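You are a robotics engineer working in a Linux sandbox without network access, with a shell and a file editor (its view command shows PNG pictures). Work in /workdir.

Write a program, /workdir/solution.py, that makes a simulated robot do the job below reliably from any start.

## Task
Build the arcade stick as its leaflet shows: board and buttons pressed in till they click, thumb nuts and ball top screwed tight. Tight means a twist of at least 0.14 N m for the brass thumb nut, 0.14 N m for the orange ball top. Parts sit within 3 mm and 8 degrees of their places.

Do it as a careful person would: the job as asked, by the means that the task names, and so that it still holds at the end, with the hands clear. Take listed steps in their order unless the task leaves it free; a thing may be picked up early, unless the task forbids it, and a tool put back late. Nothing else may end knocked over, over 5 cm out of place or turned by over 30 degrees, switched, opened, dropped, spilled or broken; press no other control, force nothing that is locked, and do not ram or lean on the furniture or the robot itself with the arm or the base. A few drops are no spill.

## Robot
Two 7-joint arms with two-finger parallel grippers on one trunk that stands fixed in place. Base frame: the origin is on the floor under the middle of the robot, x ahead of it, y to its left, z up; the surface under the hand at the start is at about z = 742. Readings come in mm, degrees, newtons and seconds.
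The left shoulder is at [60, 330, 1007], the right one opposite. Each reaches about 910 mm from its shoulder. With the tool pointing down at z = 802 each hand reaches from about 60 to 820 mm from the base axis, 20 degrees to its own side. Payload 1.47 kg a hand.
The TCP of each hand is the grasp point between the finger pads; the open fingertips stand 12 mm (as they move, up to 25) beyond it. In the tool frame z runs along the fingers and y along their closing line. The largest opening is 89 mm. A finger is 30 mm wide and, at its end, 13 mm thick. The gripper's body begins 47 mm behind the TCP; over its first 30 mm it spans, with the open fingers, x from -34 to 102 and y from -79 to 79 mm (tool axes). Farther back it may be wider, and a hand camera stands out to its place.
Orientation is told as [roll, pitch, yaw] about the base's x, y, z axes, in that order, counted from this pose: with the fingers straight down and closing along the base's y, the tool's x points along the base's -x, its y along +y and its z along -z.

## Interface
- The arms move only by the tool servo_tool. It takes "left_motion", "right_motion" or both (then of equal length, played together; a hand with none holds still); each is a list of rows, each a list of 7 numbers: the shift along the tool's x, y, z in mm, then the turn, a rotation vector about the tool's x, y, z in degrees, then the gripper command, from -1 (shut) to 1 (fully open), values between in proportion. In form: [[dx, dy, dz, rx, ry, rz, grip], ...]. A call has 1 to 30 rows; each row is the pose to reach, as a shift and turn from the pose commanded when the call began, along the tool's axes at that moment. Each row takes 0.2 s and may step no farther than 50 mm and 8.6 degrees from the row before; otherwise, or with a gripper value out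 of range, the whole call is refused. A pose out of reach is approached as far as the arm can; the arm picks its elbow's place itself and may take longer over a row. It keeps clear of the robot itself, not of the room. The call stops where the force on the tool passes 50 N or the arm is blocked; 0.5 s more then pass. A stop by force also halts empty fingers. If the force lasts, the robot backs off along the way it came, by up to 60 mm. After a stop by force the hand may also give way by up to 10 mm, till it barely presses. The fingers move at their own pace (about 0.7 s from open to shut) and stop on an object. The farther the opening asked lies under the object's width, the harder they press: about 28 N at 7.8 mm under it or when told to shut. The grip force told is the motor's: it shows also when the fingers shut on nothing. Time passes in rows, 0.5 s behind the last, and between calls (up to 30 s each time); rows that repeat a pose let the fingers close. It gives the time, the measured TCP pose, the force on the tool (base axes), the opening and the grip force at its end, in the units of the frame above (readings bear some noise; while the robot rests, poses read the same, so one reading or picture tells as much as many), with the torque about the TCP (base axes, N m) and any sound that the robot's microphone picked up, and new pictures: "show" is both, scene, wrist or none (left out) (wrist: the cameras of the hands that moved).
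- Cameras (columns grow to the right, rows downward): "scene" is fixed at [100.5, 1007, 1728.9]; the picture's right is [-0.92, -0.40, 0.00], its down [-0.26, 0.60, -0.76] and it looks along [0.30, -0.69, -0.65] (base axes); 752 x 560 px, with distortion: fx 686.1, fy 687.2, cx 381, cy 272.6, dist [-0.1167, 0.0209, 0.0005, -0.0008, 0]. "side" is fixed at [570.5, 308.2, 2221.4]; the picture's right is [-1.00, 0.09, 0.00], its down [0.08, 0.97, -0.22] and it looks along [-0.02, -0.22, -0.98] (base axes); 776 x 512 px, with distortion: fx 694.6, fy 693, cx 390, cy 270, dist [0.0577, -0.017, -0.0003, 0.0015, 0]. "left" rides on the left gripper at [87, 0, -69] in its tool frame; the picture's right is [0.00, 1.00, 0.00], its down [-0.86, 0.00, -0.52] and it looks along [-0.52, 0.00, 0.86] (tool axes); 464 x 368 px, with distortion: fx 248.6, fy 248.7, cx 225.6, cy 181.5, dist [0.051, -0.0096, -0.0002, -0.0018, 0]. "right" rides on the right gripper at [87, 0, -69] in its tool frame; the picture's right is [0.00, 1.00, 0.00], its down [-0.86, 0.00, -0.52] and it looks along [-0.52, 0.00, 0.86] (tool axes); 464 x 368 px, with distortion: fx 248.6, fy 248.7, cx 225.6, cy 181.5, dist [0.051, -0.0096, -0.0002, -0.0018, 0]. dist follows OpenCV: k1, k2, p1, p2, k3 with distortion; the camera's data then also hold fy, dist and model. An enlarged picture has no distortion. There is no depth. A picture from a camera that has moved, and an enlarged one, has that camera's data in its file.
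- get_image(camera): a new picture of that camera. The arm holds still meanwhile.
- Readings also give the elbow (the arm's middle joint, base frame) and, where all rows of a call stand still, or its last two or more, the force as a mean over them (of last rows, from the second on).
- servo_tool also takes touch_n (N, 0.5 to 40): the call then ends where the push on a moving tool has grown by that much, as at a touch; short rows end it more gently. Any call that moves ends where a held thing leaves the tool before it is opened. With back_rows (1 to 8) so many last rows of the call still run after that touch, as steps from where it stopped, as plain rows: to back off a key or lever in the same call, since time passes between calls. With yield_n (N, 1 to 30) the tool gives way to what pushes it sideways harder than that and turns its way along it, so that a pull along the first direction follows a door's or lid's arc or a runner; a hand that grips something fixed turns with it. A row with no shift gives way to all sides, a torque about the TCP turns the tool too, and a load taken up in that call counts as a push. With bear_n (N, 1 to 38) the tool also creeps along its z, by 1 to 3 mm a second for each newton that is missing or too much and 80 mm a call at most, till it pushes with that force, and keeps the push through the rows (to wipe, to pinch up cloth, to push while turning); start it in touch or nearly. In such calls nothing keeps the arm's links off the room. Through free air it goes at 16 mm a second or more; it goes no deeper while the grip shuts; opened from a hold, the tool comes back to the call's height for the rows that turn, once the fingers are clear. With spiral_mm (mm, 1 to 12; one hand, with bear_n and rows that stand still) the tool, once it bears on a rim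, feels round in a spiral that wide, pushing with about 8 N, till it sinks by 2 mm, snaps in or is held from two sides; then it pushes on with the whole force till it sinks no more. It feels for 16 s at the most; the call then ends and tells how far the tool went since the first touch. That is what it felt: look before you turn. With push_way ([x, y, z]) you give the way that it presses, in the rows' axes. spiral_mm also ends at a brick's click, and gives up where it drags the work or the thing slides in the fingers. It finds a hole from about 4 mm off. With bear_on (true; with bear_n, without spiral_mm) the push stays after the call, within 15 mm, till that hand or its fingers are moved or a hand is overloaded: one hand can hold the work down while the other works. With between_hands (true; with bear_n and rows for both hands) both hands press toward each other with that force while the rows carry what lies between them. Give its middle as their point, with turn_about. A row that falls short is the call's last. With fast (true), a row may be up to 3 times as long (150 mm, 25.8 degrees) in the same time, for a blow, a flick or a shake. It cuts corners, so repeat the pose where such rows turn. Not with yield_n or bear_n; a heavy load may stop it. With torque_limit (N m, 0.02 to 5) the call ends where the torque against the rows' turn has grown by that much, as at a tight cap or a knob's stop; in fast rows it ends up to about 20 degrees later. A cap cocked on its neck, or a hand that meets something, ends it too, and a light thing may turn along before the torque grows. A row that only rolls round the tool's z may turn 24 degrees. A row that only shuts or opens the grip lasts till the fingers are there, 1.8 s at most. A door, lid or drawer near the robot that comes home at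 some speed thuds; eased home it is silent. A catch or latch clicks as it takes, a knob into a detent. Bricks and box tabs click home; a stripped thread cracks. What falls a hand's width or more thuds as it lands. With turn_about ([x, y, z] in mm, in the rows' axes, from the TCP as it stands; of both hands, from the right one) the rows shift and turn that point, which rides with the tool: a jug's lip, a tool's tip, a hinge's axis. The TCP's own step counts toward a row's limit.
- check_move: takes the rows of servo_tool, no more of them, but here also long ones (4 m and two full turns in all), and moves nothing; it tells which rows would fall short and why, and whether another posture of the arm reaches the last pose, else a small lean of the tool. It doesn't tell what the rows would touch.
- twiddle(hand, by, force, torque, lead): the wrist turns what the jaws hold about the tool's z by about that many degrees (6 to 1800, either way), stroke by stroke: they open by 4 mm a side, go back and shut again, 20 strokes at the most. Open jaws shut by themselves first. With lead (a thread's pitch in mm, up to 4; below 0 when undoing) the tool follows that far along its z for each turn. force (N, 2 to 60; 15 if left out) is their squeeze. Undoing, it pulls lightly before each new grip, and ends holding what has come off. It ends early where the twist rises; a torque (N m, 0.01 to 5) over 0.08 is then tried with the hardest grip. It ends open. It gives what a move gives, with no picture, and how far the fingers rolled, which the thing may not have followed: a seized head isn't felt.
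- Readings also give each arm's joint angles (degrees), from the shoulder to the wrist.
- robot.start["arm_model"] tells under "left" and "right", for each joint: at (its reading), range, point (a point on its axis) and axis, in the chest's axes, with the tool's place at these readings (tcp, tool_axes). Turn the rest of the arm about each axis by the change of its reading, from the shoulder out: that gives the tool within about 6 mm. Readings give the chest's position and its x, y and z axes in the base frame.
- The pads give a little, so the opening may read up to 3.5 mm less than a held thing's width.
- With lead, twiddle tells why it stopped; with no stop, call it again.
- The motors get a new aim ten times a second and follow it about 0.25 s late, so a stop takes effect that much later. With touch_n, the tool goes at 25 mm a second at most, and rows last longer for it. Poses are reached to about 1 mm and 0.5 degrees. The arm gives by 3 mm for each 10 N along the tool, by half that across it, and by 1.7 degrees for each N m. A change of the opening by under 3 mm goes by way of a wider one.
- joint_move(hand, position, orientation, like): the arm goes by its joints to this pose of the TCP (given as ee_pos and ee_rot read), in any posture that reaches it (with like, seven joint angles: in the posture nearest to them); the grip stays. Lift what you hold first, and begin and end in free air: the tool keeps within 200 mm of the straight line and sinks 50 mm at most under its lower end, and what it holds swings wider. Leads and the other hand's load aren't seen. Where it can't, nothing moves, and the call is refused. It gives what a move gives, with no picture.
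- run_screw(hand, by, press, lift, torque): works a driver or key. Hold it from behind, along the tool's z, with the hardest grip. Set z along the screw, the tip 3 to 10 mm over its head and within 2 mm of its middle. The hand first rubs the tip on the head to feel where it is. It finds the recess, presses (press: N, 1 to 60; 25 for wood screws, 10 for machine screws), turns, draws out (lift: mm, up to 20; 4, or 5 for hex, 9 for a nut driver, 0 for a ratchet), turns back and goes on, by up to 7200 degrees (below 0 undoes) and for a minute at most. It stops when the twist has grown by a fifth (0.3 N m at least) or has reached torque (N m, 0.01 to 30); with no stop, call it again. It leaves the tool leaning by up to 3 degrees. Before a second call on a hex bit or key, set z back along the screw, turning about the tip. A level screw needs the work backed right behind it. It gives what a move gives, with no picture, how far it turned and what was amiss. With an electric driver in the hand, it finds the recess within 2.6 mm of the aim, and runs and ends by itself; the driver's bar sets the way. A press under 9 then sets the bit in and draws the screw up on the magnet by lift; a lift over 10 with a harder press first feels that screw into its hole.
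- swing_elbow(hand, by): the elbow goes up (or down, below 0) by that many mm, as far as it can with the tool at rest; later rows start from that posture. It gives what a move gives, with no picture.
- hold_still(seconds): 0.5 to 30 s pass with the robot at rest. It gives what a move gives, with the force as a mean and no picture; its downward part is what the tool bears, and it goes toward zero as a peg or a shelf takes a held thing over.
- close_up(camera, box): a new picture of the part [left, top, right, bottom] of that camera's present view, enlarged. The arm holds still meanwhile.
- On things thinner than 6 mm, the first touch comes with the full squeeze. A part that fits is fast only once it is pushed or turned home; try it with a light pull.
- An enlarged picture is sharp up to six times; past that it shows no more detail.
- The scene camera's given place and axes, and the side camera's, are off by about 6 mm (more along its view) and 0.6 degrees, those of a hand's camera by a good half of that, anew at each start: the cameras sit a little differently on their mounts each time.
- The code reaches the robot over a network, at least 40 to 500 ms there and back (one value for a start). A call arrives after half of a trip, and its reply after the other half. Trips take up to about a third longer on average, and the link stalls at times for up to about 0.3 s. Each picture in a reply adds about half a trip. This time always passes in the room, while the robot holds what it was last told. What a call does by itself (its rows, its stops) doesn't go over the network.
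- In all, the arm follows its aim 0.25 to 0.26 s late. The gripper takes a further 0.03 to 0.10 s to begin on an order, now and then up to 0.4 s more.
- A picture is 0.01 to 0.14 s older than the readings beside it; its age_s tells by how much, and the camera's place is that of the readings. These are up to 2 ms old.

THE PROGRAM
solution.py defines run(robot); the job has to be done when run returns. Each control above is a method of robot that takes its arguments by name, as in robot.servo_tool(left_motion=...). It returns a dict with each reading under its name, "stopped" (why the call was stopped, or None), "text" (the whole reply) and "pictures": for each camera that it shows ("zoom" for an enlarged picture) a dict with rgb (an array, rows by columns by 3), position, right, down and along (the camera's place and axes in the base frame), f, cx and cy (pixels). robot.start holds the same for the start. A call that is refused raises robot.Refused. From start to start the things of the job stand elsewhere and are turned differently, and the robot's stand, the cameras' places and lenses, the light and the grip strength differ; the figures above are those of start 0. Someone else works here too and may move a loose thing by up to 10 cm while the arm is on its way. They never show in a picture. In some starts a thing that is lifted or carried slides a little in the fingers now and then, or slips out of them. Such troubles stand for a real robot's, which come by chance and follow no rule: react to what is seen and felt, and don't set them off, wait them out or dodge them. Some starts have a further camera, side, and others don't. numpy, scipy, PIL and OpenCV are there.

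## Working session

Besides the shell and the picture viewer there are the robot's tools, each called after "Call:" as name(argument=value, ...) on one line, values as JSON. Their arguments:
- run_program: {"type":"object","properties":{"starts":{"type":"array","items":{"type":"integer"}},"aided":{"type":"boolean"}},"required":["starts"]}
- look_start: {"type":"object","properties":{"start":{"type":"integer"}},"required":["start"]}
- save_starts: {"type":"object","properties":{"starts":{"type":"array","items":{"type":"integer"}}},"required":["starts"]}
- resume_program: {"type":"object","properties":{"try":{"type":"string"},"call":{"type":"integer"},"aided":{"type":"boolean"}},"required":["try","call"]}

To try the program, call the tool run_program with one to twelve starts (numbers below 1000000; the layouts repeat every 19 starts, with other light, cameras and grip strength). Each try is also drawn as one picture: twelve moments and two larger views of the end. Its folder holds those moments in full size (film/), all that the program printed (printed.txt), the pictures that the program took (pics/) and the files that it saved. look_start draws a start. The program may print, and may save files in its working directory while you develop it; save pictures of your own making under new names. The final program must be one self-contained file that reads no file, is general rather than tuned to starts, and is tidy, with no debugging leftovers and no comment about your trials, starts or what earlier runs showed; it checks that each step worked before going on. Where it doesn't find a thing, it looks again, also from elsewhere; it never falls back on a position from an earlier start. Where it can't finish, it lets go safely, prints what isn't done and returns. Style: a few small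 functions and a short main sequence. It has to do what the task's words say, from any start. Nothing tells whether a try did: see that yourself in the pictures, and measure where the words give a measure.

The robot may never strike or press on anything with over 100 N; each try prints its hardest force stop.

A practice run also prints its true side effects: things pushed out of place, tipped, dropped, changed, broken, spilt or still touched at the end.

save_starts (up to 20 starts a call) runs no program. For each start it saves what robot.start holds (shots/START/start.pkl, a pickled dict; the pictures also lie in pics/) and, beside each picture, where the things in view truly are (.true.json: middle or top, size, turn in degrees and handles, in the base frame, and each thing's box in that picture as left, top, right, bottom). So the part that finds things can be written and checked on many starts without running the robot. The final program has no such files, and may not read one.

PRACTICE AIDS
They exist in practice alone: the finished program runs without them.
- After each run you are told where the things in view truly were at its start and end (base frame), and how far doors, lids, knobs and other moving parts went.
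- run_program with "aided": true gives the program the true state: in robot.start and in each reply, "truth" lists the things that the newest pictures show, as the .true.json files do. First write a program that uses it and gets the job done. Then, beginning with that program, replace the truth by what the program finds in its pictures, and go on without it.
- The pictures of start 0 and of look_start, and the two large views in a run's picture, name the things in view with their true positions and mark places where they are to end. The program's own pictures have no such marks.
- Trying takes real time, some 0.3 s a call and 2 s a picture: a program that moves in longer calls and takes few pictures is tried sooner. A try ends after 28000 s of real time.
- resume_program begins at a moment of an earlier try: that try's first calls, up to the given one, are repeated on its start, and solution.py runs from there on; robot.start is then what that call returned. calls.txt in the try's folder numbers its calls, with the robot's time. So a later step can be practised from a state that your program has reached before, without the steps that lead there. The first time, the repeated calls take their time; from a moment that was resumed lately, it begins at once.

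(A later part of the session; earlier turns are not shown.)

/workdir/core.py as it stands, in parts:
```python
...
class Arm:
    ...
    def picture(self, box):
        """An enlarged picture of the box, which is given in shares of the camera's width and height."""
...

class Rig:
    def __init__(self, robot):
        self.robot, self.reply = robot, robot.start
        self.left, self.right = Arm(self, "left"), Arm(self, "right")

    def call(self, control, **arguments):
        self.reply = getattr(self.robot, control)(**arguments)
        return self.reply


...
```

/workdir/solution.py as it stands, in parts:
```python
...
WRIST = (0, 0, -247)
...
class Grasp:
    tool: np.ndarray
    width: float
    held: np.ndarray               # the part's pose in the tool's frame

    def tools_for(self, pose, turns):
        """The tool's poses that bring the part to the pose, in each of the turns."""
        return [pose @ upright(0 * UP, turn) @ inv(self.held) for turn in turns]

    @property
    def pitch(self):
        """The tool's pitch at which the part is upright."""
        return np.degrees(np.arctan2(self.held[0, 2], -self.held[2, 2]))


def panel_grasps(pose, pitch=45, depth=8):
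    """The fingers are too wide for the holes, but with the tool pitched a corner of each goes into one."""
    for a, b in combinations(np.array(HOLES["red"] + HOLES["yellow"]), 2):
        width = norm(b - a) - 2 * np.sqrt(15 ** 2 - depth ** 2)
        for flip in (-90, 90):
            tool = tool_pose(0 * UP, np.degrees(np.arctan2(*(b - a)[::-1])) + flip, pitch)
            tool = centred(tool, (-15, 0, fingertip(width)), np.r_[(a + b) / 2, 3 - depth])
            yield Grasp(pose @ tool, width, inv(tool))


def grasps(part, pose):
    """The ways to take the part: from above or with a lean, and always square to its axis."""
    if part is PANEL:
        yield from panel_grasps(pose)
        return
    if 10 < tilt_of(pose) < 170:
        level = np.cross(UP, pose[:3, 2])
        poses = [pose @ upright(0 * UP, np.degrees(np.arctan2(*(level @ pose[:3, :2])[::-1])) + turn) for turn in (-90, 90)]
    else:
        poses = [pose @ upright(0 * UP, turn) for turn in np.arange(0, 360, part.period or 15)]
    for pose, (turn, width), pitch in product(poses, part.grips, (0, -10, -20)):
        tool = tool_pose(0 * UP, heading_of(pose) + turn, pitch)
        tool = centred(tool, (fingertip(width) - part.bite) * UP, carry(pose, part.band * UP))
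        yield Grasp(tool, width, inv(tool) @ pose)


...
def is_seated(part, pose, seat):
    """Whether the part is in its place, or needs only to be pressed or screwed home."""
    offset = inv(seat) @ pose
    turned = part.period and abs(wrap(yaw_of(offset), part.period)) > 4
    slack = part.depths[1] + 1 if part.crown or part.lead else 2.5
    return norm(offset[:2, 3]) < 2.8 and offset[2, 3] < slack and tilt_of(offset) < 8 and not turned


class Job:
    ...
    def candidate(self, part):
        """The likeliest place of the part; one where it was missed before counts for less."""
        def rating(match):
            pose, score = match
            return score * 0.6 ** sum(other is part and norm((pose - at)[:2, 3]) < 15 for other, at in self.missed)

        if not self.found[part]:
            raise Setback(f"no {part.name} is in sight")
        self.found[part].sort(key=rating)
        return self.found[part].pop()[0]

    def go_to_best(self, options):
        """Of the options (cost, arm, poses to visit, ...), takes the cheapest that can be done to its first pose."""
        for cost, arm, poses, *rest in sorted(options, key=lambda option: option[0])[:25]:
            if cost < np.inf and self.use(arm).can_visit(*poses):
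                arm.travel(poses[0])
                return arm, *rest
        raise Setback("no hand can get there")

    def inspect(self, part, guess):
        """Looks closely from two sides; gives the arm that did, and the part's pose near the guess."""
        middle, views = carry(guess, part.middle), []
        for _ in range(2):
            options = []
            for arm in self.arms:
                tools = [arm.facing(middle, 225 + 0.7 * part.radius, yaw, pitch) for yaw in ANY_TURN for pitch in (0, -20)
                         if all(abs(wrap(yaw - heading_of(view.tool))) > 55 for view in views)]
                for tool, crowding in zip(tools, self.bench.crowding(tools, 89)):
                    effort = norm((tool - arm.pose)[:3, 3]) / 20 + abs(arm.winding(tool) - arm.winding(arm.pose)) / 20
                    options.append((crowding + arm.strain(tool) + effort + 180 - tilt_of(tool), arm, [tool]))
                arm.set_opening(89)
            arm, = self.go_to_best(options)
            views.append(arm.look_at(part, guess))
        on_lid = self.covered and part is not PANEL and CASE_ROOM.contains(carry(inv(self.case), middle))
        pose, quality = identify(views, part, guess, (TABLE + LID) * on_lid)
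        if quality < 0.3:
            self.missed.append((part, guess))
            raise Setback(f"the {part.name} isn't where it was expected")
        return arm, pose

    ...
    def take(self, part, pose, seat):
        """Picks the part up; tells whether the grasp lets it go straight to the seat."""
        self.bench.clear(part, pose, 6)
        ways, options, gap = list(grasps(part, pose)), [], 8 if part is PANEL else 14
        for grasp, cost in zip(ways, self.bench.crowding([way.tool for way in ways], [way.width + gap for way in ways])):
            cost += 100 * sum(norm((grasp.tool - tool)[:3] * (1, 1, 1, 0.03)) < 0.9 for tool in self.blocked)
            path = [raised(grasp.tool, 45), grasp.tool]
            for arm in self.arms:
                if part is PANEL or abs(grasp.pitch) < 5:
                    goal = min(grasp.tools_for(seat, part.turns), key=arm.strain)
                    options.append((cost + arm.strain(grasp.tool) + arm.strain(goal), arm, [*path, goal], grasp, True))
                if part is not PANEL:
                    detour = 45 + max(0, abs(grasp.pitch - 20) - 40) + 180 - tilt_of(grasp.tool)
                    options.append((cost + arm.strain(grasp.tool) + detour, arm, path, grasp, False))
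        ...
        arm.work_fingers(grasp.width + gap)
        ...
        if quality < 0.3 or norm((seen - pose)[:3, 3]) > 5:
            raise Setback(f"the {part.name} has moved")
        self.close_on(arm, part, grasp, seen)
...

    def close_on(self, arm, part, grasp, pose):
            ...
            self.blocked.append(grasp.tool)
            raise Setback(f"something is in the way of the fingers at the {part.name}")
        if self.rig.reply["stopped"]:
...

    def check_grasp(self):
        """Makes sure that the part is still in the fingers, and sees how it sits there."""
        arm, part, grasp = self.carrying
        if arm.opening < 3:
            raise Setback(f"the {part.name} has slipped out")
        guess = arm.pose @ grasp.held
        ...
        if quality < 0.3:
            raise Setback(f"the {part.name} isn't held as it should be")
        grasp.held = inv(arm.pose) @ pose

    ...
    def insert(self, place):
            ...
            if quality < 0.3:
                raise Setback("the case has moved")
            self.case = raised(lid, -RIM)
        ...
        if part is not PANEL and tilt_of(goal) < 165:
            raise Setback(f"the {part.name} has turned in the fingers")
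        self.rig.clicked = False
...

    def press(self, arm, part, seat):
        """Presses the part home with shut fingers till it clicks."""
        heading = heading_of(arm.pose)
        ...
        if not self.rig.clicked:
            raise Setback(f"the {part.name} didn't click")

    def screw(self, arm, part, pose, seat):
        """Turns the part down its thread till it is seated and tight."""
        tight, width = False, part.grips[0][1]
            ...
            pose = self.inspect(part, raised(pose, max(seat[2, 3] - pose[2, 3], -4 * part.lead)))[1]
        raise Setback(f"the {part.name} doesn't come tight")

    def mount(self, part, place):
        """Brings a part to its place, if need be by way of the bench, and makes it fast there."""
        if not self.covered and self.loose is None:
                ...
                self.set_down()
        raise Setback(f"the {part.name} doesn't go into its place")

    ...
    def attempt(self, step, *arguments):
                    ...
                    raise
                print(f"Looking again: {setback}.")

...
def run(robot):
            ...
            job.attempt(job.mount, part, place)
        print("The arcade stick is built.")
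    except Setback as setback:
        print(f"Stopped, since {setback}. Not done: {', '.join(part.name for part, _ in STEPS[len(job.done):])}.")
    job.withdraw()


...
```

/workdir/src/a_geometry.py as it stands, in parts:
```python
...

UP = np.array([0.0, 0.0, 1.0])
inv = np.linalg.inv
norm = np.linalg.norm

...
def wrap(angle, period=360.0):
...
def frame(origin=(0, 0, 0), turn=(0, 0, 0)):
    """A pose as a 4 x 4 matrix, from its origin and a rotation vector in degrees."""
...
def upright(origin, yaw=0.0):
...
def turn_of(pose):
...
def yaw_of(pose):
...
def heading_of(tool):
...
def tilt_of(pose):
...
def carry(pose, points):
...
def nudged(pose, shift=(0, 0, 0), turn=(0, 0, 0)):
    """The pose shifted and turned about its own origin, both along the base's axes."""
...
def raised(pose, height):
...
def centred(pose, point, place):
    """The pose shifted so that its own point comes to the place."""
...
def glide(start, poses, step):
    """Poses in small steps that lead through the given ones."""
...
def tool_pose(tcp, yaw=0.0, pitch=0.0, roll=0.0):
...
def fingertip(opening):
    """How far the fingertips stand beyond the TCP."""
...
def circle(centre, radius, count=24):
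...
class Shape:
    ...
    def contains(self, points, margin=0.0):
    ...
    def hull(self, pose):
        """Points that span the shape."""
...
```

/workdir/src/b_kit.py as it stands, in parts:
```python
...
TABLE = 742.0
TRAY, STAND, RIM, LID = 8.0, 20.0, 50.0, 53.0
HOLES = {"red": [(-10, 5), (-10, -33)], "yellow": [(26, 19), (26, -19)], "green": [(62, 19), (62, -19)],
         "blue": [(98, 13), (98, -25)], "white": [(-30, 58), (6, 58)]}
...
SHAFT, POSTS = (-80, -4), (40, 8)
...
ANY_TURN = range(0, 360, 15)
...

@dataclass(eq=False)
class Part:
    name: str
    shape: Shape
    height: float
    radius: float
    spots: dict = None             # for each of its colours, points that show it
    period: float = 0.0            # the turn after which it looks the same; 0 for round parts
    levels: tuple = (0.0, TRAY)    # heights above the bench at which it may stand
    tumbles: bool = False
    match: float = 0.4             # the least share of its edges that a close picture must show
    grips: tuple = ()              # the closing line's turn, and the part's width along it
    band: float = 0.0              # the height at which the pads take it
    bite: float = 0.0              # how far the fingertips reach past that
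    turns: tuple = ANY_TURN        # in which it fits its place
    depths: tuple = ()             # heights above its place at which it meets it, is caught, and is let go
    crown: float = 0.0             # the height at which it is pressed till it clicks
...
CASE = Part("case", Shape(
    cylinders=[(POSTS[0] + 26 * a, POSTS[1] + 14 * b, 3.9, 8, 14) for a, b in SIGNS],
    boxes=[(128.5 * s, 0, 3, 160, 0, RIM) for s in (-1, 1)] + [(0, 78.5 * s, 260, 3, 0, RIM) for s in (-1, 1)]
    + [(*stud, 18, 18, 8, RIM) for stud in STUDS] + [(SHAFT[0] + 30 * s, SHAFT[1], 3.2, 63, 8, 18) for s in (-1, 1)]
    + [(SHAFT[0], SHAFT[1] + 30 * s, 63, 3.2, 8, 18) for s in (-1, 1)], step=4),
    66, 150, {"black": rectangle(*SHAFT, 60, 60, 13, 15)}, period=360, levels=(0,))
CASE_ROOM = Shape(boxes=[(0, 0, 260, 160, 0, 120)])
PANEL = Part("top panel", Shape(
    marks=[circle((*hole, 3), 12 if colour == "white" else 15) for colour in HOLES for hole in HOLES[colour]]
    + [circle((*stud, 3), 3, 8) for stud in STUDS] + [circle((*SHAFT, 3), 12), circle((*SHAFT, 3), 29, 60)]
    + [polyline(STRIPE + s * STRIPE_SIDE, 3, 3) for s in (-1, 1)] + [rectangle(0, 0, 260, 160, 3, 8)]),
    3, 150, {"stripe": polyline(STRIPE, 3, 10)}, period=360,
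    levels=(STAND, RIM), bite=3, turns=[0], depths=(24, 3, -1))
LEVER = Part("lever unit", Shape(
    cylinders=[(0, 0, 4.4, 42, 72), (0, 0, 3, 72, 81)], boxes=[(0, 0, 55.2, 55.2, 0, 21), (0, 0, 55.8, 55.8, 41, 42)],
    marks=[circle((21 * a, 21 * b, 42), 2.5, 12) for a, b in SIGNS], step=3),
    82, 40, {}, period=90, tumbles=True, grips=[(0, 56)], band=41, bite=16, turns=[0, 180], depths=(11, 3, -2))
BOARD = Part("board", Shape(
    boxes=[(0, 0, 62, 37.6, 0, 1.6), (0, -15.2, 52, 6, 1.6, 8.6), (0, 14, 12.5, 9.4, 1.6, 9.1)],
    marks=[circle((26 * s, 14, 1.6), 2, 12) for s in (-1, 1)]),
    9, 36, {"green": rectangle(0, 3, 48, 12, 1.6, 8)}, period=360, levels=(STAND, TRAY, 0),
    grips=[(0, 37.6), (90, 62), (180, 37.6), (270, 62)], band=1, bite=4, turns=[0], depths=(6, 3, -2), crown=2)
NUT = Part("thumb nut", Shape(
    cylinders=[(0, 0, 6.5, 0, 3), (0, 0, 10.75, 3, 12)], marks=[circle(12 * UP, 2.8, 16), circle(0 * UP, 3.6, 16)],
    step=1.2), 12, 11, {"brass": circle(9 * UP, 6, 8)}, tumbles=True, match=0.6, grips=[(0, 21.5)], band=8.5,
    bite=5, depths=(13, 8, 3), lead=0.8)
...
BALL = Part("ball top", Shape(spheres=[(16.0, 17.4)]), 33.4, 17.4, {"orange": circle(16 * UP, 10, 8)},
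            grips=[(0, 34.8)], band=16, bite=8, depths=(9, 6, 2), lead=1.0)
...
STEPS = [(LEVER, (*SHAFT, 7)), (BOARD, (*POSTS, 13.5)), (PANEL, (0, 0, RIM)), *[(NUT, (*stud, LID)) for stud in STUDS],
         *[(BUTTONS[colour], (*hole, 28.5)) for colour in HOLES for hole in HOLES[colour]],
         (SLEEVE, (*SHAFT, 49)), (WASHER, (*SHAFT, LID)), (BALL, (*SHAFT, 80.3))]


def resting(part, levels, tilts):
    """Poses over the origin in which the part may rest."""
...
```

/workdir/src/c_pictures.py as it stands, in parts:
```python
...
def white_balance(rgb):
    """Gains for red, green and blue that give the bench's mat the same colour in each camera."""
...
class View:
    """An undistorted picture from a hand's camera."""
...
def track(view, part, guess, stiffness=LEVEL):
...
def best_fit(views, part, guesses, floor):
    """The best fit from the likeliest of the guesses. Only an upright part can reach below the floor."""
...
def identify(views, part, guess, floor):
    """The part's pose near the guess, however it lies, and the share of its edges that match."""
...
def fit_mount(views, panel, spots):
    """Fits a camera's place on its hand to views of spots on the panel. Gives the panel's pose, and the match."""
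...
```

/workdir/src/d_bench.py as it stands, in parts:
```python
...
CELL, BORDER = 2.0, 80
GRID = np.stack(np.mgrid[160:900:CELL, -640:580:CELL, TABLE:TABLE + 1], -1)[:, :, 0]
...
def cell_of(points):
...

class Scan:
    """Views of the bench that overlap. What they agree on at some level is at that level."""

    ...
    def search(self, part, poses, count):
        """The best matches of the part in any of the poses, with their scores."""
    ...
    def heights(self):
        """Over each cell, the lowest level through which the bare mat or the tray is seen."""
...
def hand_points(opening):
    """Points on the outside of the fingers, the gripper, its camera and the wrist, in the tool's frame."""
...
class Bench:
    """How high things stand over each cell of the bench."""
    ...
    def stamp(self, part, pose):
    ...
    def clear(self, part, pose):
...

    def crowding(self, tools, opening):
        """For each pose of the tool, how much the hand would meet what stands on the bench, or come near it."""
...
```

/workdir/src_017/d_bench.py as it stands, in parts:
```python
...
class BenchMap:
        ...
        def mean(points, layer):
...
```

```bash
cd /workdir && python3 - <<'E'
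p='/workdir/src/d_bench.py'; s=open(p).read()
a=s.index('    def crowding(')
s=s[:a]+'''    def bareness(self, point, radius):
        """The share of a circle round the point on which nothing stands."""
        return np.mean(self.heights[cell_of(circle(point, radius))] <= 16)

    def crowding(self, tools, opening, target):
        """For each pose of the tool, how much of what stands on the bench would be in its way or hide the target."""
        openings = np.broadcast_to(opening, len(tools))
        points = np.array([carry(tool, hand_points(width)) for tool, width in zip(tools, openings)])
        sight = np.array([np.linspace(target, carry(tool, CAMERA), 28)[3:] for tool in tools])
        cost = 6.0 * (TABLE + self.heights[cell_of(sight)] > sight[..., 2]).sum(1)
        for size, weight in [(3, 1.0), (9, 0.15)]:
            tops = cv2.dilate(self.heights, np.ones((size, size)))[cell_of(points)]
            cost += weight * np.clip(TABLE + tops + size - points[..., 2], 0, 25).sum(1, where=tops > 0)
        return cost


'''
open(p,'w').write(s)
p='/workdir/src/a_geometry.py'; s=open(p).read()
s=s.replace("UP = np.array([0.0, 0.0, 1.0])\n","UP = np.array([0.0, 0.0, 1.0])\nCAMERA, WRIST = (87, 0, -69), (0, 0, -247)      # in the tool's frame\n")
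open(p,'w').write(s)
E
cat > src/e_arms.py <<'E'
# ---------------------------------------------------------------- the arms

TRAVEL = TABLE + 150       # the hands cross the bench at this height,
FRONT = 530                # and no farther out than this, since tall things stand at its back
TWIST = 0.2


class Setback(Exception):
    """Something didn't work, and may be tried again."""


class Rig:
    """The robot, with its latest readings and whether it has heard a part click home."""

    def __init__(self, robot):
        self.robot, self.reply, self.clicked = robot, robot.start, False

    def call(self, control, **arguments):
        self.reply = self.ask(control, **arguments)
        return self.reply

    def ask(self, control, **arguments):
        try:
            reply = getattr(self.robot, control)(**arguments)
        except self.robot.Refused as refusal:
            raise Setback(f"{control} was refused: {refusal}")
        self.clicked |= bool(re.search("heard.*(snap|click)", reply["text"]))
        return reply


class Arm:
    def __init__(self, rig, name):
        start = rig.robot.start
        self.rig, self.name, self.side, self.grip = rig, name, 1 if name == "left" else -1, 1.0
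        self.shoulder = np.add(start["chest position"], start["arm_model"][name]["point"][0])
        self.lens = lens = start["pictures"][name]
        camera = frame(lens["position"])
        camera[:3, :3] = np.array([lens["right"], lens["down"], lens["along"]]).T
        self.mount, self.gains = inv(self.pose) @ nudged(camera), white_balance(lens["rgb"])

    def read(self, key):
        return np.array(self.rig.reply[f"{self.name}_{key}"], float)

    @property
    def pose(self):
        return tool_pose(self.read("ee_pos"), *self.read("ee_rot")[::-1])

    @property
    def opening(self):
        return float(self.read("opening"))

    @property
    def is_twisted(self):
        return any(abs(self.read("joint angles")[[0, 2, 4]]) > (120, 80, 50))

    def is_at(self, pose):
        return norm((self.pose - pose)[:3, 3]) < 6 and norm(turn_of(inv(pose) @ self.pose)) < 3

    # Planning

    def bearing(self, point):
        x, y, _ = point - self.shoulder
        return np.degrees(np.arctan2(y, x))

    def winding(self, tool):
        """How far the wrist is wound in this pose, from 0 to 360 degrees. It can't turn through 0."""
        return self.side * (heading_of(tool) - self.bearing(carry(tool, WRIST))) % 360

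    def wound(self, tcp, winding):
        return tool_pose(tcp, self.bearing(tcp) + self.side * winding)

    def strain(self, tool):
        """A cost that grows as the pose, or the one over it, nears the arm's limits."""
        wrist = carry(tool, WRIST) + max(0, TRAVEL - tool[2, 3]) * UP - self.shoulder
        along, winding = wrist @ tool[:3, 2], self.winding(tool)
        stretch = np.hypot(np.sqrt(wrist @ wrist - along ** 2) - 76, along)
        beyond = np.array([(stretch - 600) / 35, (55 - winding) / 25, (winding - 270) / 42,
                           (280 - norm(wrist[:2])) / 100, (190 - wrist[0]) / 80]).clip(0)
        return np.inf if beyond.max() > 1.6 else 20 * beyond @ beyond + abs(winding - 100) / 40

    def route(self, start, goal):
        """Up, back to the front of the bench, across the way round that the wrist allows, out and down."""
        tops = [raised(pose, max(0, TRAVEL - pose[2, 3])) for pose in (start, goal)]
        ends = [nudged(top, (min(0, FRONT - top[0, 3]), 0, 0)) for top in tops]
        windings = [self.winding(start), self.winding(goal)]
        if np.allclose(start, self.pose):
            joint = 180 + self.read("joint angles")[6]
            windings[0] = joint + wrap(windings[0] - joint)
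        turn = self.side * (windings[1] - windings[0]) + self.bearing(carry(goal, WRIST)) - self.bearing(carry(start, WRIST))
        lean = turn_of(inv(nudged(start, turn=turn * UP)) @ goal)
        across = [nudged(ends[0], share * (ends[1] - ends[0])[:3, 3], share * turn * UP) @ frame(turn=share * lean)
                  for share in (0, 1 / 3, 2 / 3, 1)]
        return [tops[0], *across, tops[1], goal]

    def motion(self, poses):
        """The poses as rows, with turns that run on past half a circle."""
        rows, turn, back = [], 0, inv(self.pose)
        for pose in poses:
            short = turn_of(back @ pose)
            turn = min(short, short * (1 - 360 / (norm(short) + 1e-9)), key=lambda way: norm(way - turn))
            rows.append(np.r_[(back @ pose)[:3, 3], turn, self.grip].tolist())
        return {self.name + "_motion": rows}

    def can_visit(self, *goals):
        poses = sum((self.route(a, b) for a, b in zip([self.pose, *goals], goals)), [])
        return "every row is in reach" in self.rig.ask("check_move", **self.motion(poses))["text"]

    # Moving

    def play(self, poses, **options):
        return self.rig.call("servo_tool", **self.motion(poses), **options)["stopped"]

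    def move(self, *poses, step=45.0, **options):
        """Moves through the poses; gives the reason if it was stopped."""
        while poses:
            path = glide(self.pose, poses, step)
            path, poses = path[:20], path[20:]
            stopped = self.play(path if poses else path + path[-1:], **options)
            if stopped:
                return stopped

    def travel(self, goal, **options):
        *across, goal = self.route(self.pose, goal)
        stopped = self.move(*across, *glide(across[-1], [goal], 20), **options)
        stopped = stopped or (not self.is_at(goal) and self.move(goal, touch_n=10))
        if stopped or not self.is_at(goal):
            raise Setback(f"the {self.name} hand didn't get there: {stopped or 'out of reach'}")

    def park(self):
        """Goes out of the way, in an unwound posture."""
        pose = self.wound(self.shoulder + (290, self.side * 190, 0), 70)
        if not self.is_at(pose):
            self.move(*self.route(self.pose, pose))
        if not self.is_at(pose) or self.is_twisted:
            self.move(raised(self.pose, pose[2, 3] - self.pose[2, 3]))
            self.rig.call("joint_move", hand=self.name, position=pose[:3, 3].tolist(),
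                          orientation=[0, 0, wrap(heading_of(pose))], like=[-30 + 10 * self.side, -25, 0, 135, 0, 70, -110])

    def settle(self, pose, tolerance):
        """Comes down onto the pose in short steps, each of which takes out some of the last one's sideways error."""
        for k in range(4, -1, -1):
            aim = nudged(pose, 0.6 * k * UP + (k < 4) * 0.3 * (self.pose - pose)[:3, 3] * (1, 1, 0))
            if self.move(aim, step=12, touch_n=8) or norm((self.pose - pose)[:2, 3]) < tolerance:
                break

    def lower(self, pose, force):
        """Goes straight down to the pose's height, or till it touches; gives how far above that it ends."""
        self.move(raised(self.pose, pose[2, 3] - self.pose[2, 3]), step=3, touch_n=force)
        return self.pose[2, 3] - pose[2, 3]

    def bear(self, force, **options):
        self.play([self.pose] * 6, bear_n=force, **options)

    def feel_in(self, pose, slack):
        """Lowers what it holds to the pose, feeling round if it catches; tells whether it came within the slack."""
        if all(self.lower(pose, force) > slack and self.opening > 3 for force in (5, 12)):
            self.bear(8, spiral_mm=3, push_way=(-UP @ self.pose[:3, :3]).tolist())
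        return self.pose[2, 3] - pose[2, 3] <= slack

    # The fingers

    def set_opening(self, width):
        self.grip = float(np.clip(2 * width / 88.8 - 1, -1, 1))

    def work_fingers(self, width):
        self.set_opening(width)
        self.play([self.pose])

    def let_go(self):
        self.work_fingers(self.opening + 10)
        self.move(raised(self.pose, 25), step=8)

    def twiddle(self, by, **options):
        """Turns what is in the jaws; tells whether the twist rose as high as it should."""
        text = self.rig.call("twiddle", hand=self.name, by=by, **options)["text"]
        slipped = re.search(r"strokes slip, at about ([\d.]*\d) N m", text)
        return "rose to the torque" in text or bool(slipped) and float(slipped[1]) > 0.9 * TWIST

    def tighten(self, lead):
        """Screws down what is in the jaws; tells whether it came tight twice running."""
        results = [False]
        while len(results) < 6 and not all(results[-2:]) and any(results[-3:] + [len(results) < 4]):
            results.append(self.twiddle(1440, force=20, lead=lead, torque=TWIST))
        return all(results[-2:])

    # The camera

    def facing(self, point, distance, yaw, pitch=0.0):
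        """The tool's pose from which its camera has the point in the middle of the picture."""
        return centred(tool_pose(point, yaw, pitch), carry(self.mount, distance * UP), point)

    def look(self, point=None, radius=np.inf):
        """A picture of the whole view, or of the given radius round the point."""
        lens, size = self.lens, np.array(self.lens["rgb"].shape[1::-1])
        local = UP if point is None else carry(inv(self.pose @ self.mount), point)
        flat = local[:2] / local[2]
        middle = (lens["f"] * flat * (1 + lens["dist"][0] * flat @ flat) + [lens["cx"], lens["cy"]]) / size
        half = np.clip(lens["f"] * radius / local[2] / size[1], 1 / 12, 1 / 2)
        middle = np.clip(middle, half, 1 - half)
        box = np.round(np.r_[(middle - half) * size, (middle + half) * size]).astype(int).tolist()
        return View(self.rig.ask("close_up", camera=self.name, box=box)["pictures"]["zoom"], self)

    def look_at(self, part, pose):
        return self.look(carry(pose, part.middle), max(part.radius, part.height / 2) + 14)

    def calibrate(self, panel):
        """Looks at the panel from many sides to learn how the camera sits on the hand; gives the panel's pose."""
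        views, spots = [], [(0, 0, 3)] * 2 + [(-50, -15, 3)] * 3 + [(20, -20, 3), (0, 0, 3)]
        stands = [(320, 60, 0, 130, 80), (320, 60, 0, 130, -80), (175, 60, 0, 55, 0), (250, 140, 15, 85, 0),
                  (175, 230, 0, 55, 0), (175, 230, 0, 55, 0), (300, 230, 0, 130, -60)]
        for point, (distance, winding, pitch, radius, aside) in zip(carry(panel, spots), stands):
            bearing = self.bearing(point)
            aim = carry(upright(point, bearing), (0, aside, 0))
            self.move(*self.route(self.pose, self.facing(aim, distance, bearing + self.side * winding, pitch)))
            views.append(self.look(point, radius))
        panel, quality = fit_mount(views, panel, spots)
        if quality <= 0.6:
            raise Setback(f"the {self.name} camera doesn't see the panel where it was")
        return panel


E
python3 - <<'E'
p='/workdir/src/e_arms.py'; s=open(p).read()
a=s.index("        results = [False]\n"); b=s.index("    # The camera")
s=s[:a]+'''        options = dict(force=20, lead=lead, torque=TWIST)
        return any(self.twiddle(1440, **options) and self.twiddle(180, **options) for _ in range(3))

'''+s[b:]
open(p,'w').write(s)
E
cat > src/f_job.py <<'E'
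# ---------------------------------------------------------------- grasps

@dataclass(eq=False)
class Grasp:
    part: Part
    tool: np.ndarray
    width: float
    held: np.ndarray               # the part's pose in the tool's frame

    def tool_for(self, pose):
        return pose @ inv(self.held)

    @property
    def pitch(self):
        """The tool's pitch at which the part is upright."""
        return np.degrees(np.arctan2(self.held[0, 2], -self.held[2, 2]))


def above_table(tool, width, points=()):
    """How far the fingertips, or the lowest of the points, are above the table."""
    corners = carry(tool, [(x, 0, fingertip(width)) for x in (-15, 15)])
    return np.vstack([corners, *points])[:, 2].min() - TABLE


def panel_grasps(pose, pitch=45, depth=8):
    """The fingers are too wide for the holes, but with the tool pitched a corner of each goes into one."""
    for a, b in combinations(np.array(HOLES["red"] + HOLES["yellow"]), 2):
        width = norm(b - a) - 2 * np.sqrt(15 ** 2 - depth ** 2)
        for flip in (-90, 90):
            tool = tool_pose(0 * UP, np.degrees(np.arctan2(*(b - a)[::-1])) + flip, pitch)
            tool = centred(tool, (-15, 0, fingertip(width)), np.r_[(a + b) / 2, 3 - depth])
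            yield Grasp(PANEL, pose @ tool, width, inv(tool))


def grasps(part, pose):
    """The ways to take the part: from above or with a lean, and always square to its axis."""
    turns = np.arange(0, 360, part.period or 15)
    if not part.period and 10 < tilt_of(pose) < 170:
        turns = np.degrees(np.arctan2(pose[2, 1], pose[2, 0])) + np.array([0, 180])
    for turn, (across, width), pitch in product(turns, part.grips, (-20, -10, 0, 10, 20, 30)):
        jaws = pose @ upright(0 * UP, turn + across)
        if abs(jaws[2, 1]) < 0.4:
            tool = tool_pose(0 * UP, heading_of(jaws), pitch)
            tool = centred(tool, (fingertip(width) - part.bite) * UP, carry(pose, part.band * UP))
            tool = raised(tool, max(0, -above_table(tool, width) + 0.8 * (part.bite > 4)))
            yield Grasp(part, tool, width, inv(tool) @ pose @ upright(0 * UP, turn))


def is_seated(part, pose, seat):
    """Whether the part is in its place, or needs only to be pressed or screwed home."""
    offset = inv(seat) @ pose
    turned = part.period and abs(wrap(yaw_of(offset), part.period)) > 4
    slack = part.depths[1] + 1 if part.crown or part.lead else 2.5
    return norm(offset[:2, 3]) < (8 if part is PANEL else 2.8) and offset[2, 3] < slack and tilt_of(offset) < 8 and not turned


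# ---------------------------------------------------------------- the job

class Job:
    def __init__(self, robot):
        self.rig = Rig(robot)
        self.arms = [Arm(self.rig, "left"), Arm(self.rig, "right")]
        self.arm = self.bench = self.case = self.grasp = None
        self.surveys, self.matches, self.missed, self.done = 0, [], [], []
        self.last_seen, self.visited = None, []         # the present part's pose, and the poses tried for it

    @property
    def covered(self):
        return any(part is PANEL for part, _ in self.done)

    def on_case(self, point):
        return CASE_ROOM.contains(carry(inv(self.case), point))

    def use(self, arm):
        for other in self.arms:
            if other is not arm:
                other.park()
        self.arm = arm
        return arm

    def go_to_best(self, options):
        """Of the options (cost, arm, poses to visit, label), starts on the best that can be done; gives its label."""
        now = {arm: arm.pose for arm in self.arms}

        def rating(option):
            cost, arm, poses, _ = option
            effort = norm((poses[0] - now[arm])[:3, 3]) + abs(arm.winding(poses[0]) - arm.winding(now[arm]))
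            repeats = sum(other is arm and norm((poses[0] - pose)[:3] * (1, 1, 1, 0.03)) < 0.6 for other, pose in self.visited)
            return cost + effort / 25 + 40 * repeats + arm.strain(poses[0]) + arm.strain(poses[-1])

        rated = sorted(((rating(option), option) for option in options), key=lambda pair: pair[0])
        for total, (cost, arm, poses, label) in rated[:40]:
            if total < np.inf and self.use(arm).can_visit(*poses):
                self.visited.append((arm, poses[0]))
                arm.travel(poses[0], **{"touch_n": 12} if cost > 200 else {})
                return label
        raise Setback("no hand can get there")

    # Finding things

    def scan(self):
        """Views of the whole bench, each time from other places."""
        views, aside = [], (0, 60, -40)[self.surveys % 3]
        stops = [(390, 450), (390, 250), (390, 50), (560, 50), (560, 250), (560, 450)]
        for arm in self.arms:
            self.use(arm).set_opening(0)
            for winding, route in [(38, stops), (200, stops[::-1])]:
                for x, y in route:
                    tcp = np.array([x, arm.side * (y + aside), TABLE + 245])
                    arm.move(*arm.route(arm.pose, arm.wound(tcp, winding)))
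                    views.append(arm.look())
        self.surveys += 1
        return views

    def survey(self):
        """Maps the bench, and notes where the case is and where the parts that are left may be."""
        views = self.scan()
        if self.bench is None:
            panel = Scan(views).search(PANEL, resting(PANEL, [STAND], [0]), 1)[0][0]
            for arm in self.arms[::-1]:
                panel = self.use(arm).calibrate(panel)
        scan = Scan(views)
        self.bench, self.matches = Bench(scan.heights()), []
        if self.case is None:
            part, level = (PANEL, RIM) if self.covered else (CASE, 0)
            self.locate_case(raised(scan.search(part, resting(part, [level], [0]), 1)[0][0], -level))
        for part, count in Counter(part for part, _ in STEPS[len(self.done):]).items():
            lid = (LID,) * self.covered
            poses = resting(part, part.levels + lid, [0]) + resting(part, (0, *lid), (40, 90, 180) * part.tumbles)
            matches = [self.weigh(part, *match) for match in scan.search(part, poses, 9 if part is NUT else 5)]
            self.matches += matches
            for match in sorted(matches, key=lambda match: -match.score)[:count]:
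                self.bench.stamp(part, match.pose)
        self.bench.stamp(CASE, self.case)
        self.bench.stamp(LEVER, self.case @ frame(STEPS[0][1]))

    def weigh(self, part, pose, score):
        """A match counts for less among other things, and for nothing where its like is already built in."""
        match = Match(part, pose, score)
        if not self.on_case(match.middle):
            match.score *= 0.6 + 0.4 * self.bench.bareness(match.middle, part.radius + 12)
        if any(other is part and match.is_near(carry(self.case, place)) for other, place in self.done):
            match.score = 0
        return match

    def rating(self, match):
        """Low where the part was missed before or another one matches better; high near where it was last seen."""
        doubts = [other for other in self.matches if other.score > match.score]
        doubts += [other for other in self.missed if other.part is match.part]
        hint = self.last_seen is not None and match.is_near(self.last_seen[:3, 3], 120)
        return match.score * 0.6 ** sum(match.is_near(other.middle) for other in doubts) * (1.4 if hint else 1)

    def find(self, part):
        """Looks closely at the likeliest places of the part till it is there; gives its pose."""
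        likely = sorted((match for match in self.matches if match.part is part), key=self.rating, reverse=True)[:3]
        for match in [match for match in likely if self.rating(match) > 0.65 * self.rating(likely[0])]:
            self.matches.remove(match)
            with suppress(NotThere):
                return self.inspect(part, match.pose)
        raise Setback(f"no {part.name} is in sight")

    def inspect(self, part, guess):
        """Looks closely from two sides; gives the part's pose near the guess."""
        middle, views = carry(guess, part.middle), []
        for _ in range(2):
            options = []
            for arm in self.arms:
                tools = [arm.facing(middle, 225 + 0.7 * part.radius, *turn) for turn in product(ANY_TURN, (0, -20, 20))]
                tools = [tool for tool in tools if all((tool @ arm.mount)[:3, 2] @ view.camera[:3, 2] < 0.89 for view in views)]
                options += [(crowding + 180 - tilt_of(tool), arm, [tool], None)
                            for tool, crowding in zip(tools, self.bench.crowding(tools, 89, middle))]
                arm.set_opening(89)
            self.go_to_best(options)
            views.append(self.arm.look_at(part, guess))
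        on_lid = self.covered and part is not PANEL and self.on_case(middle)
        pose, quality = identify(views, part, guess, (TABLE + LID) * on_lid)
        if quality < part.match:
            self.missed.append(Match(part, guess, 0))
            raise NotThere(f"the {part.name} isn't where it was expected")
        return pose

    def locate_case(self, guess):
        part, level = (PANEL, RIM) if self.covered else (CASE, 0)
        self.case = None
        self.case = raised(self.inspect(part, raised(guess, level)), -level)

    def follow_lid(self):
        """Sees where the covered case is now, from where the hand stands."""
        lid, quality = track(self.arm.look(), PANEL, raised(self.case, RIM))
        self.case = raised(lid, -RIM) if quality > PANEL.match else None
        if self.case is None:
            raise Setback("the case has moved")

    # Taking and carrying

    def take(self, part, pose, goals):
        """Picks the part up; tells whether the grasp lets it go straight to one of the goals."""
        self.bench.clear(part, pose)
        ways, gap = (list(panel_grasps(pose)), 8) if part is PANEL else (list(grasps(part, pose)), 14)
        costs = self.bench.crowding([way.tool for way in ways], [way.width + gap for way in ways], carry(pose, part.middle))
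        options = []
        for (grasp, cost), arm in product(zip(ways, costs), self.arms):
            path = [raised(grasp.tool, 45), grasp.tool]
            if part is PANEL or abs(grasp.pitch) < 5:
                ends = sorted((grasp.tool_for(self.case @ goal) for goal in goals), key=arm.strain)
                options += [(cost, arm, [*path, end], (grasp, True)) for end in ends[:2]]
            if part is not PANEL:
                detour = 60 + 1.5 * max(0, abs(grasp.pitch - 20) - 40) + 180 - tilt_of(grasp.tool)
                options.append((cost + detour, arm, path, (grasp, False)))
        grasp, direct = self.go_to_best(options)
        self.arm.work_fingers(grasp.width + gap)
        seen, quality = track(self.arm.look_at(part, pose), part, pose)
        if quality < 0.8 * part.match:
            raise Setback(f"the {part.name} has moved")
        self.close_on(grasp, (seen - pose)[:3, 3])
        return direct

    def close_on(self, grasp, shift):
        arm, part, tool = self.arm, grasp.part, nudged(grasp.tool, shift)
        arm.settle(raised(tool, part.bite + min(12, part.height - part.band) + 4), 1.0)
        if arm.lower(tool, 4) > part.bite:
            raise Setback(f"something is in the way of the fingers at the {part.name}")
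        if self.rig.reply["stopped"]:
            arm.move(raised(arm.pose, max(0, fingertip(grasp.width) - fingertip(arm.opening))))
        arm.work_fingers(0)
        self.grasp, grasp.held = grasp, inv(arm.pose) @ tool @ grasp.held
        arm.move(raised(arm.pose, 30), step=10)
        self.check_grasp()

    def check_grasp(self):
        """Makes sure that the part is still in the fingers, and sees how it sits there."""
        arm, part, guess = self.arm, self.grasp.part, self.arm.pose @ self.grasp.held
        if arm.opening < 3:
            raise Setback(f"the {part.name} has slipped out")
        view = arm.look_at(part, guess)
        level, free = track(view, part, guess), best_fit([view], part, [guess], 0)
        slid = abs(free[0] - level[0])[2, 3] > 1.6 or norm(turn_of(free[0] @ inv(level[0]))) > 2
        pose, quality = free if slid and free[1] > level[1] or part is PANEL else level
        if quality < 0.7 * part.match:
            raise Setback(f"the {part.name} isn't held as it should be")
        self.grasp.held = inv(arm.pose) @ pose

    def set_down(self):
        """Stands the held part, as upright as can be, on a free spot that both hands reach; gives its pose."""
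        arm, grasp, part = self.arm, self.grasp, self.grasp.part
        room = CELL * cv2.distanceTransform(np.uint8(self.bench.heights == 0), cv2.DIST_L2, 5)[::10, ::10].ravel()
        spots = GRID[::10, ::10].reshape(-1, 3)
        costs = 2 * (part.radius + 35 - room).clip(0) + norm(spots - (500, 0, TABLE), axis=1) / 8
        options = []
        for k in costs.argsort()[:12]:
            tools = [tool_pose(spots[k], yaw, np.clip(grasp.pitch, -20, 60)) for yaw in ANY_TURN]
            tools = [centred(tool, carry(grasp.held, part.middle), spots[k]) for tool in tools]
            height = above_table(tools[0], arm.opening, part.shape.hull(tools[0] @ grasp.held))
            tools = [raised(tool, 0.5 - height) for tool in tools]
            options += [(costs[k] + crowding, arm, [raised(tool, 15), tool], tool)
                        for tool, crowding in zip(tools, self.bench.crowding(tools, arm.opening + 10, spots[k]))]
        arm.lower(self.go_to_best(options), 4)
        pose = arm.pose @ grasp.held
        if tilt_of(pose) < 30:
            pose = upright((*carry(pose, part.middle)[:2], TABLE), yaw_of(pose))
        return self.release(pose)

    def release(self, pose):
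        self.arm.let_go()
        self.grasp, self.last_seen = None, pose
        return pose

    # Putting together

    def insert(self, goals):
        """Brings the held part to one of the goals, which are poses in the case's frame, and lets it go there."""
        arm, grasp, part = self.arm, self.grasp, self.grasp.part
        entry, caught, free = part.depths
        tools = [grasp.tool_for(self.case @ goal) for goal in goals]
        goal = self.go_to_best([(0, arm, [raised(tool, entry + 15), tool], goal) for tool, goal in zip(tools, goals)])
        self.rig.clicked = False
        for tries_left in (2, 1, 0):
            if self.covered:
                self.follow_lid()
            self.check_grasp()
            tool = grasp.tool_for(self.case @ goal)
            if part is not PANEL and tilt_of(tool) < 165:
                raise Setback(f"the {part.name} has turned in the fingers")
            arm.settle(raised(tool, entry + 2), 0.4)
            if arm.feel_in(raised(tool, free), caught - free) or self.rig.clicked or not tries_left:
                break
            arm.move(raised(arm.pose, 15), step=5)
        self.release(self.case @ goal)
        if self.covered:
            self.follow_lid()
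        elif part is not PANEL:
            self.locate_case(self.case)
        return raised(self.case @ goal, 1.5 * bool(part.crown) + 4 * bool(part.lead))

    def press(self, part, seat):
        """Presses the part home with shut fingers till it clicks."""
        tcp = carry(seat, (part.crown + fingertip(0)) * UP)
        tools = [tool_pose(tcp, yaw_of(seat) + turn) for turn in ((0, 180) if part is BOARD else ANY_TURN)]
        for force in (10, 25):
            if not self.rig.clicked:
                for arm in self.arms:
                    arm.set_opening(0)
                tool = self.go_to_best([(0, arm, [raised(tool, 35), tool], tool) for arm, tool in product(self.arms, tools)])
                self.arm.settle(raised(tool, min(part.depths[1], 10) + 3), 1.0)
                self.arm.lower(raised(tool, -8), force)
        if not self.rig.clicked and self.inspect(part, seat)[2, 3] > seat[2, 3] + 0.7:
            raise Setback(f"the {part.name} didn't click")

    def screw(self, part, pose, seat):
        """Turns the part down its thread till it is seated and tight."""
        tight, width = False, part.grips[0][1]
        for _ in range(4):
            tcp = carry(pose, (part.band - part.bite + 1 + fingertip(width)) * UP)
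            tools = [(arm, arm.wound(tcp, 170)) for arm in self.arms]
            tool = self.go_to_best([(0, arm, [raised(tool, 35), tool], tool) for arm, tool in tools])
            arm = self.arm
            arm.set_opening(width + 12)
            arm.settle(raised(tool, part.height), 0.6)
            arm.lower(tool, 5)
            arm.work_fingers(0)
            if tight:
                arm.twiddle(-240, force=40, lead=-part.lead)
                arm.work_fingers(0)
            arm.bear(3)
            tight = arm.tighten(part.lead)
            arm.let_go()
            pose = self.inspect(part, raised(pose, seat[2, 3] - pose[2, 3]))
            if tight and pose[2, 3] < seat[2, 3] + 1.8:
                return
        raise Setback(f"the {part.name} doesn't come tight")

    def mount(self, part, place):
        """Brings a part to its place, if need be by way of the bench, and makes it fast there."""
        for arm in self.arms:
            if arm.is_twisted:
                arm.park()
        pose = self.find(part)
        for _ in range(6):
            self.last_seen, seat = pose, self.case @ frame(place)
            if is_seated(part, pose, seat):
                return self.fasten(part, pose, seat)
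            # The wrist can't give the panel half a turn in one grasp, so then it is first laid crosswise on the case.
            crosswise = part is PANEL and abs(yaw_of(inv(seat) @ pose)) > 130
            goals = CROSSWISE if crosswise else [upright(place, turn) for turn in part.turns]
            pose = self.inspect(part, self.insert(goals) if self.take(part, pose, goals) else self.set_down())
        raise Setback(f"the {part.name} doesn't go into its place")

    def fasten(self, part, pose, seat):
        if part.crown:
            self.press(part, seat)
        if part.lead:
            self.screw(part, pose, seat)
        if part is PANEL:
            self.case = raised(pose, -RIM)

    # Recovering

    def empty_hand(self):
        if self.grasp and self.arm.opening > 3:
            self.set_down()
        elif self.grasp:
            self.grasp, self.last_seen = None, self.arm.pose

    def build_in(self, part, place):
        """Does one step of the leaflet; after each setback it looks over the bench and tries again."""
        self.rig.clicked, self.last_seen, self.visited = False, None, []
        for tries_left in range(7, -1, -1):
            try:
                self.empty_hand()
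                if not self.surveys or tries_left < 7:
                    self.survey()
                self.mount(part, place)
                return self.done.append((part, place))
            except Setback as setback:
                if not tries_left:
                    raise
                print(f"Looking again: {setback}.")

    def withdraw(self):
        for step in (self.empty_hand, *[arm.park for arm in self.arms]):
            with suppress(Setback):
                step()


def run(robot):
    job = Job(robot)
    try:
        for part, place in STEPS:
            job.build_in(part, place)
        print("The arcade stick is built.")
    except Setback as setback:
        print(f"Stopped, since {setback}. Not done: {', '.join(part.name for part, _ in STEPS[len(job.done):])}.")
    job.withdraw()
E
python3 - <<'E'
p='/workdir/src/e_arms.py'; s=open(p).read()
s=s.replace('''class Rig:''','''class NotThere(Setback):
    """A close look didn't show the part."""


class Rig:''',1)
open(p,'w').write(s)
p='/workdir/src/d_bench.py'; s=open(p).read()
s=s.replace('''class Scan:''','''@dataclass(eq=False)
class Match:
    """A place where a part may be."""
    part: Part
    pose: np.ndarray
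    score: float

    @cached_property
    def middle(self):
        return carry(self.pose, self.part.middle)

    def is_near(self, point, distance=14):
        return norm((self.middle - point)[:2]) < distance


class Scan:''',1)
open(p,'w').write(s)
p='/workdir/src/b_kit.py'; s=open(p).read()
s=s.replace('''(BALL, (*SHAFT, 80.3))]
''','''(BALL, (*SHAFT, 80.3))]
CROSSWISE = [upright((20, 0, RIM), turn) for turn in (-90, 90)]
''')
s=s.replace("levels=(STAND, RIM), bite=3","levels=(STAND, RIM, RIM + 14, 0), bite=3")
open(p,'w').write(s)
E
```

```text
(no output)
```

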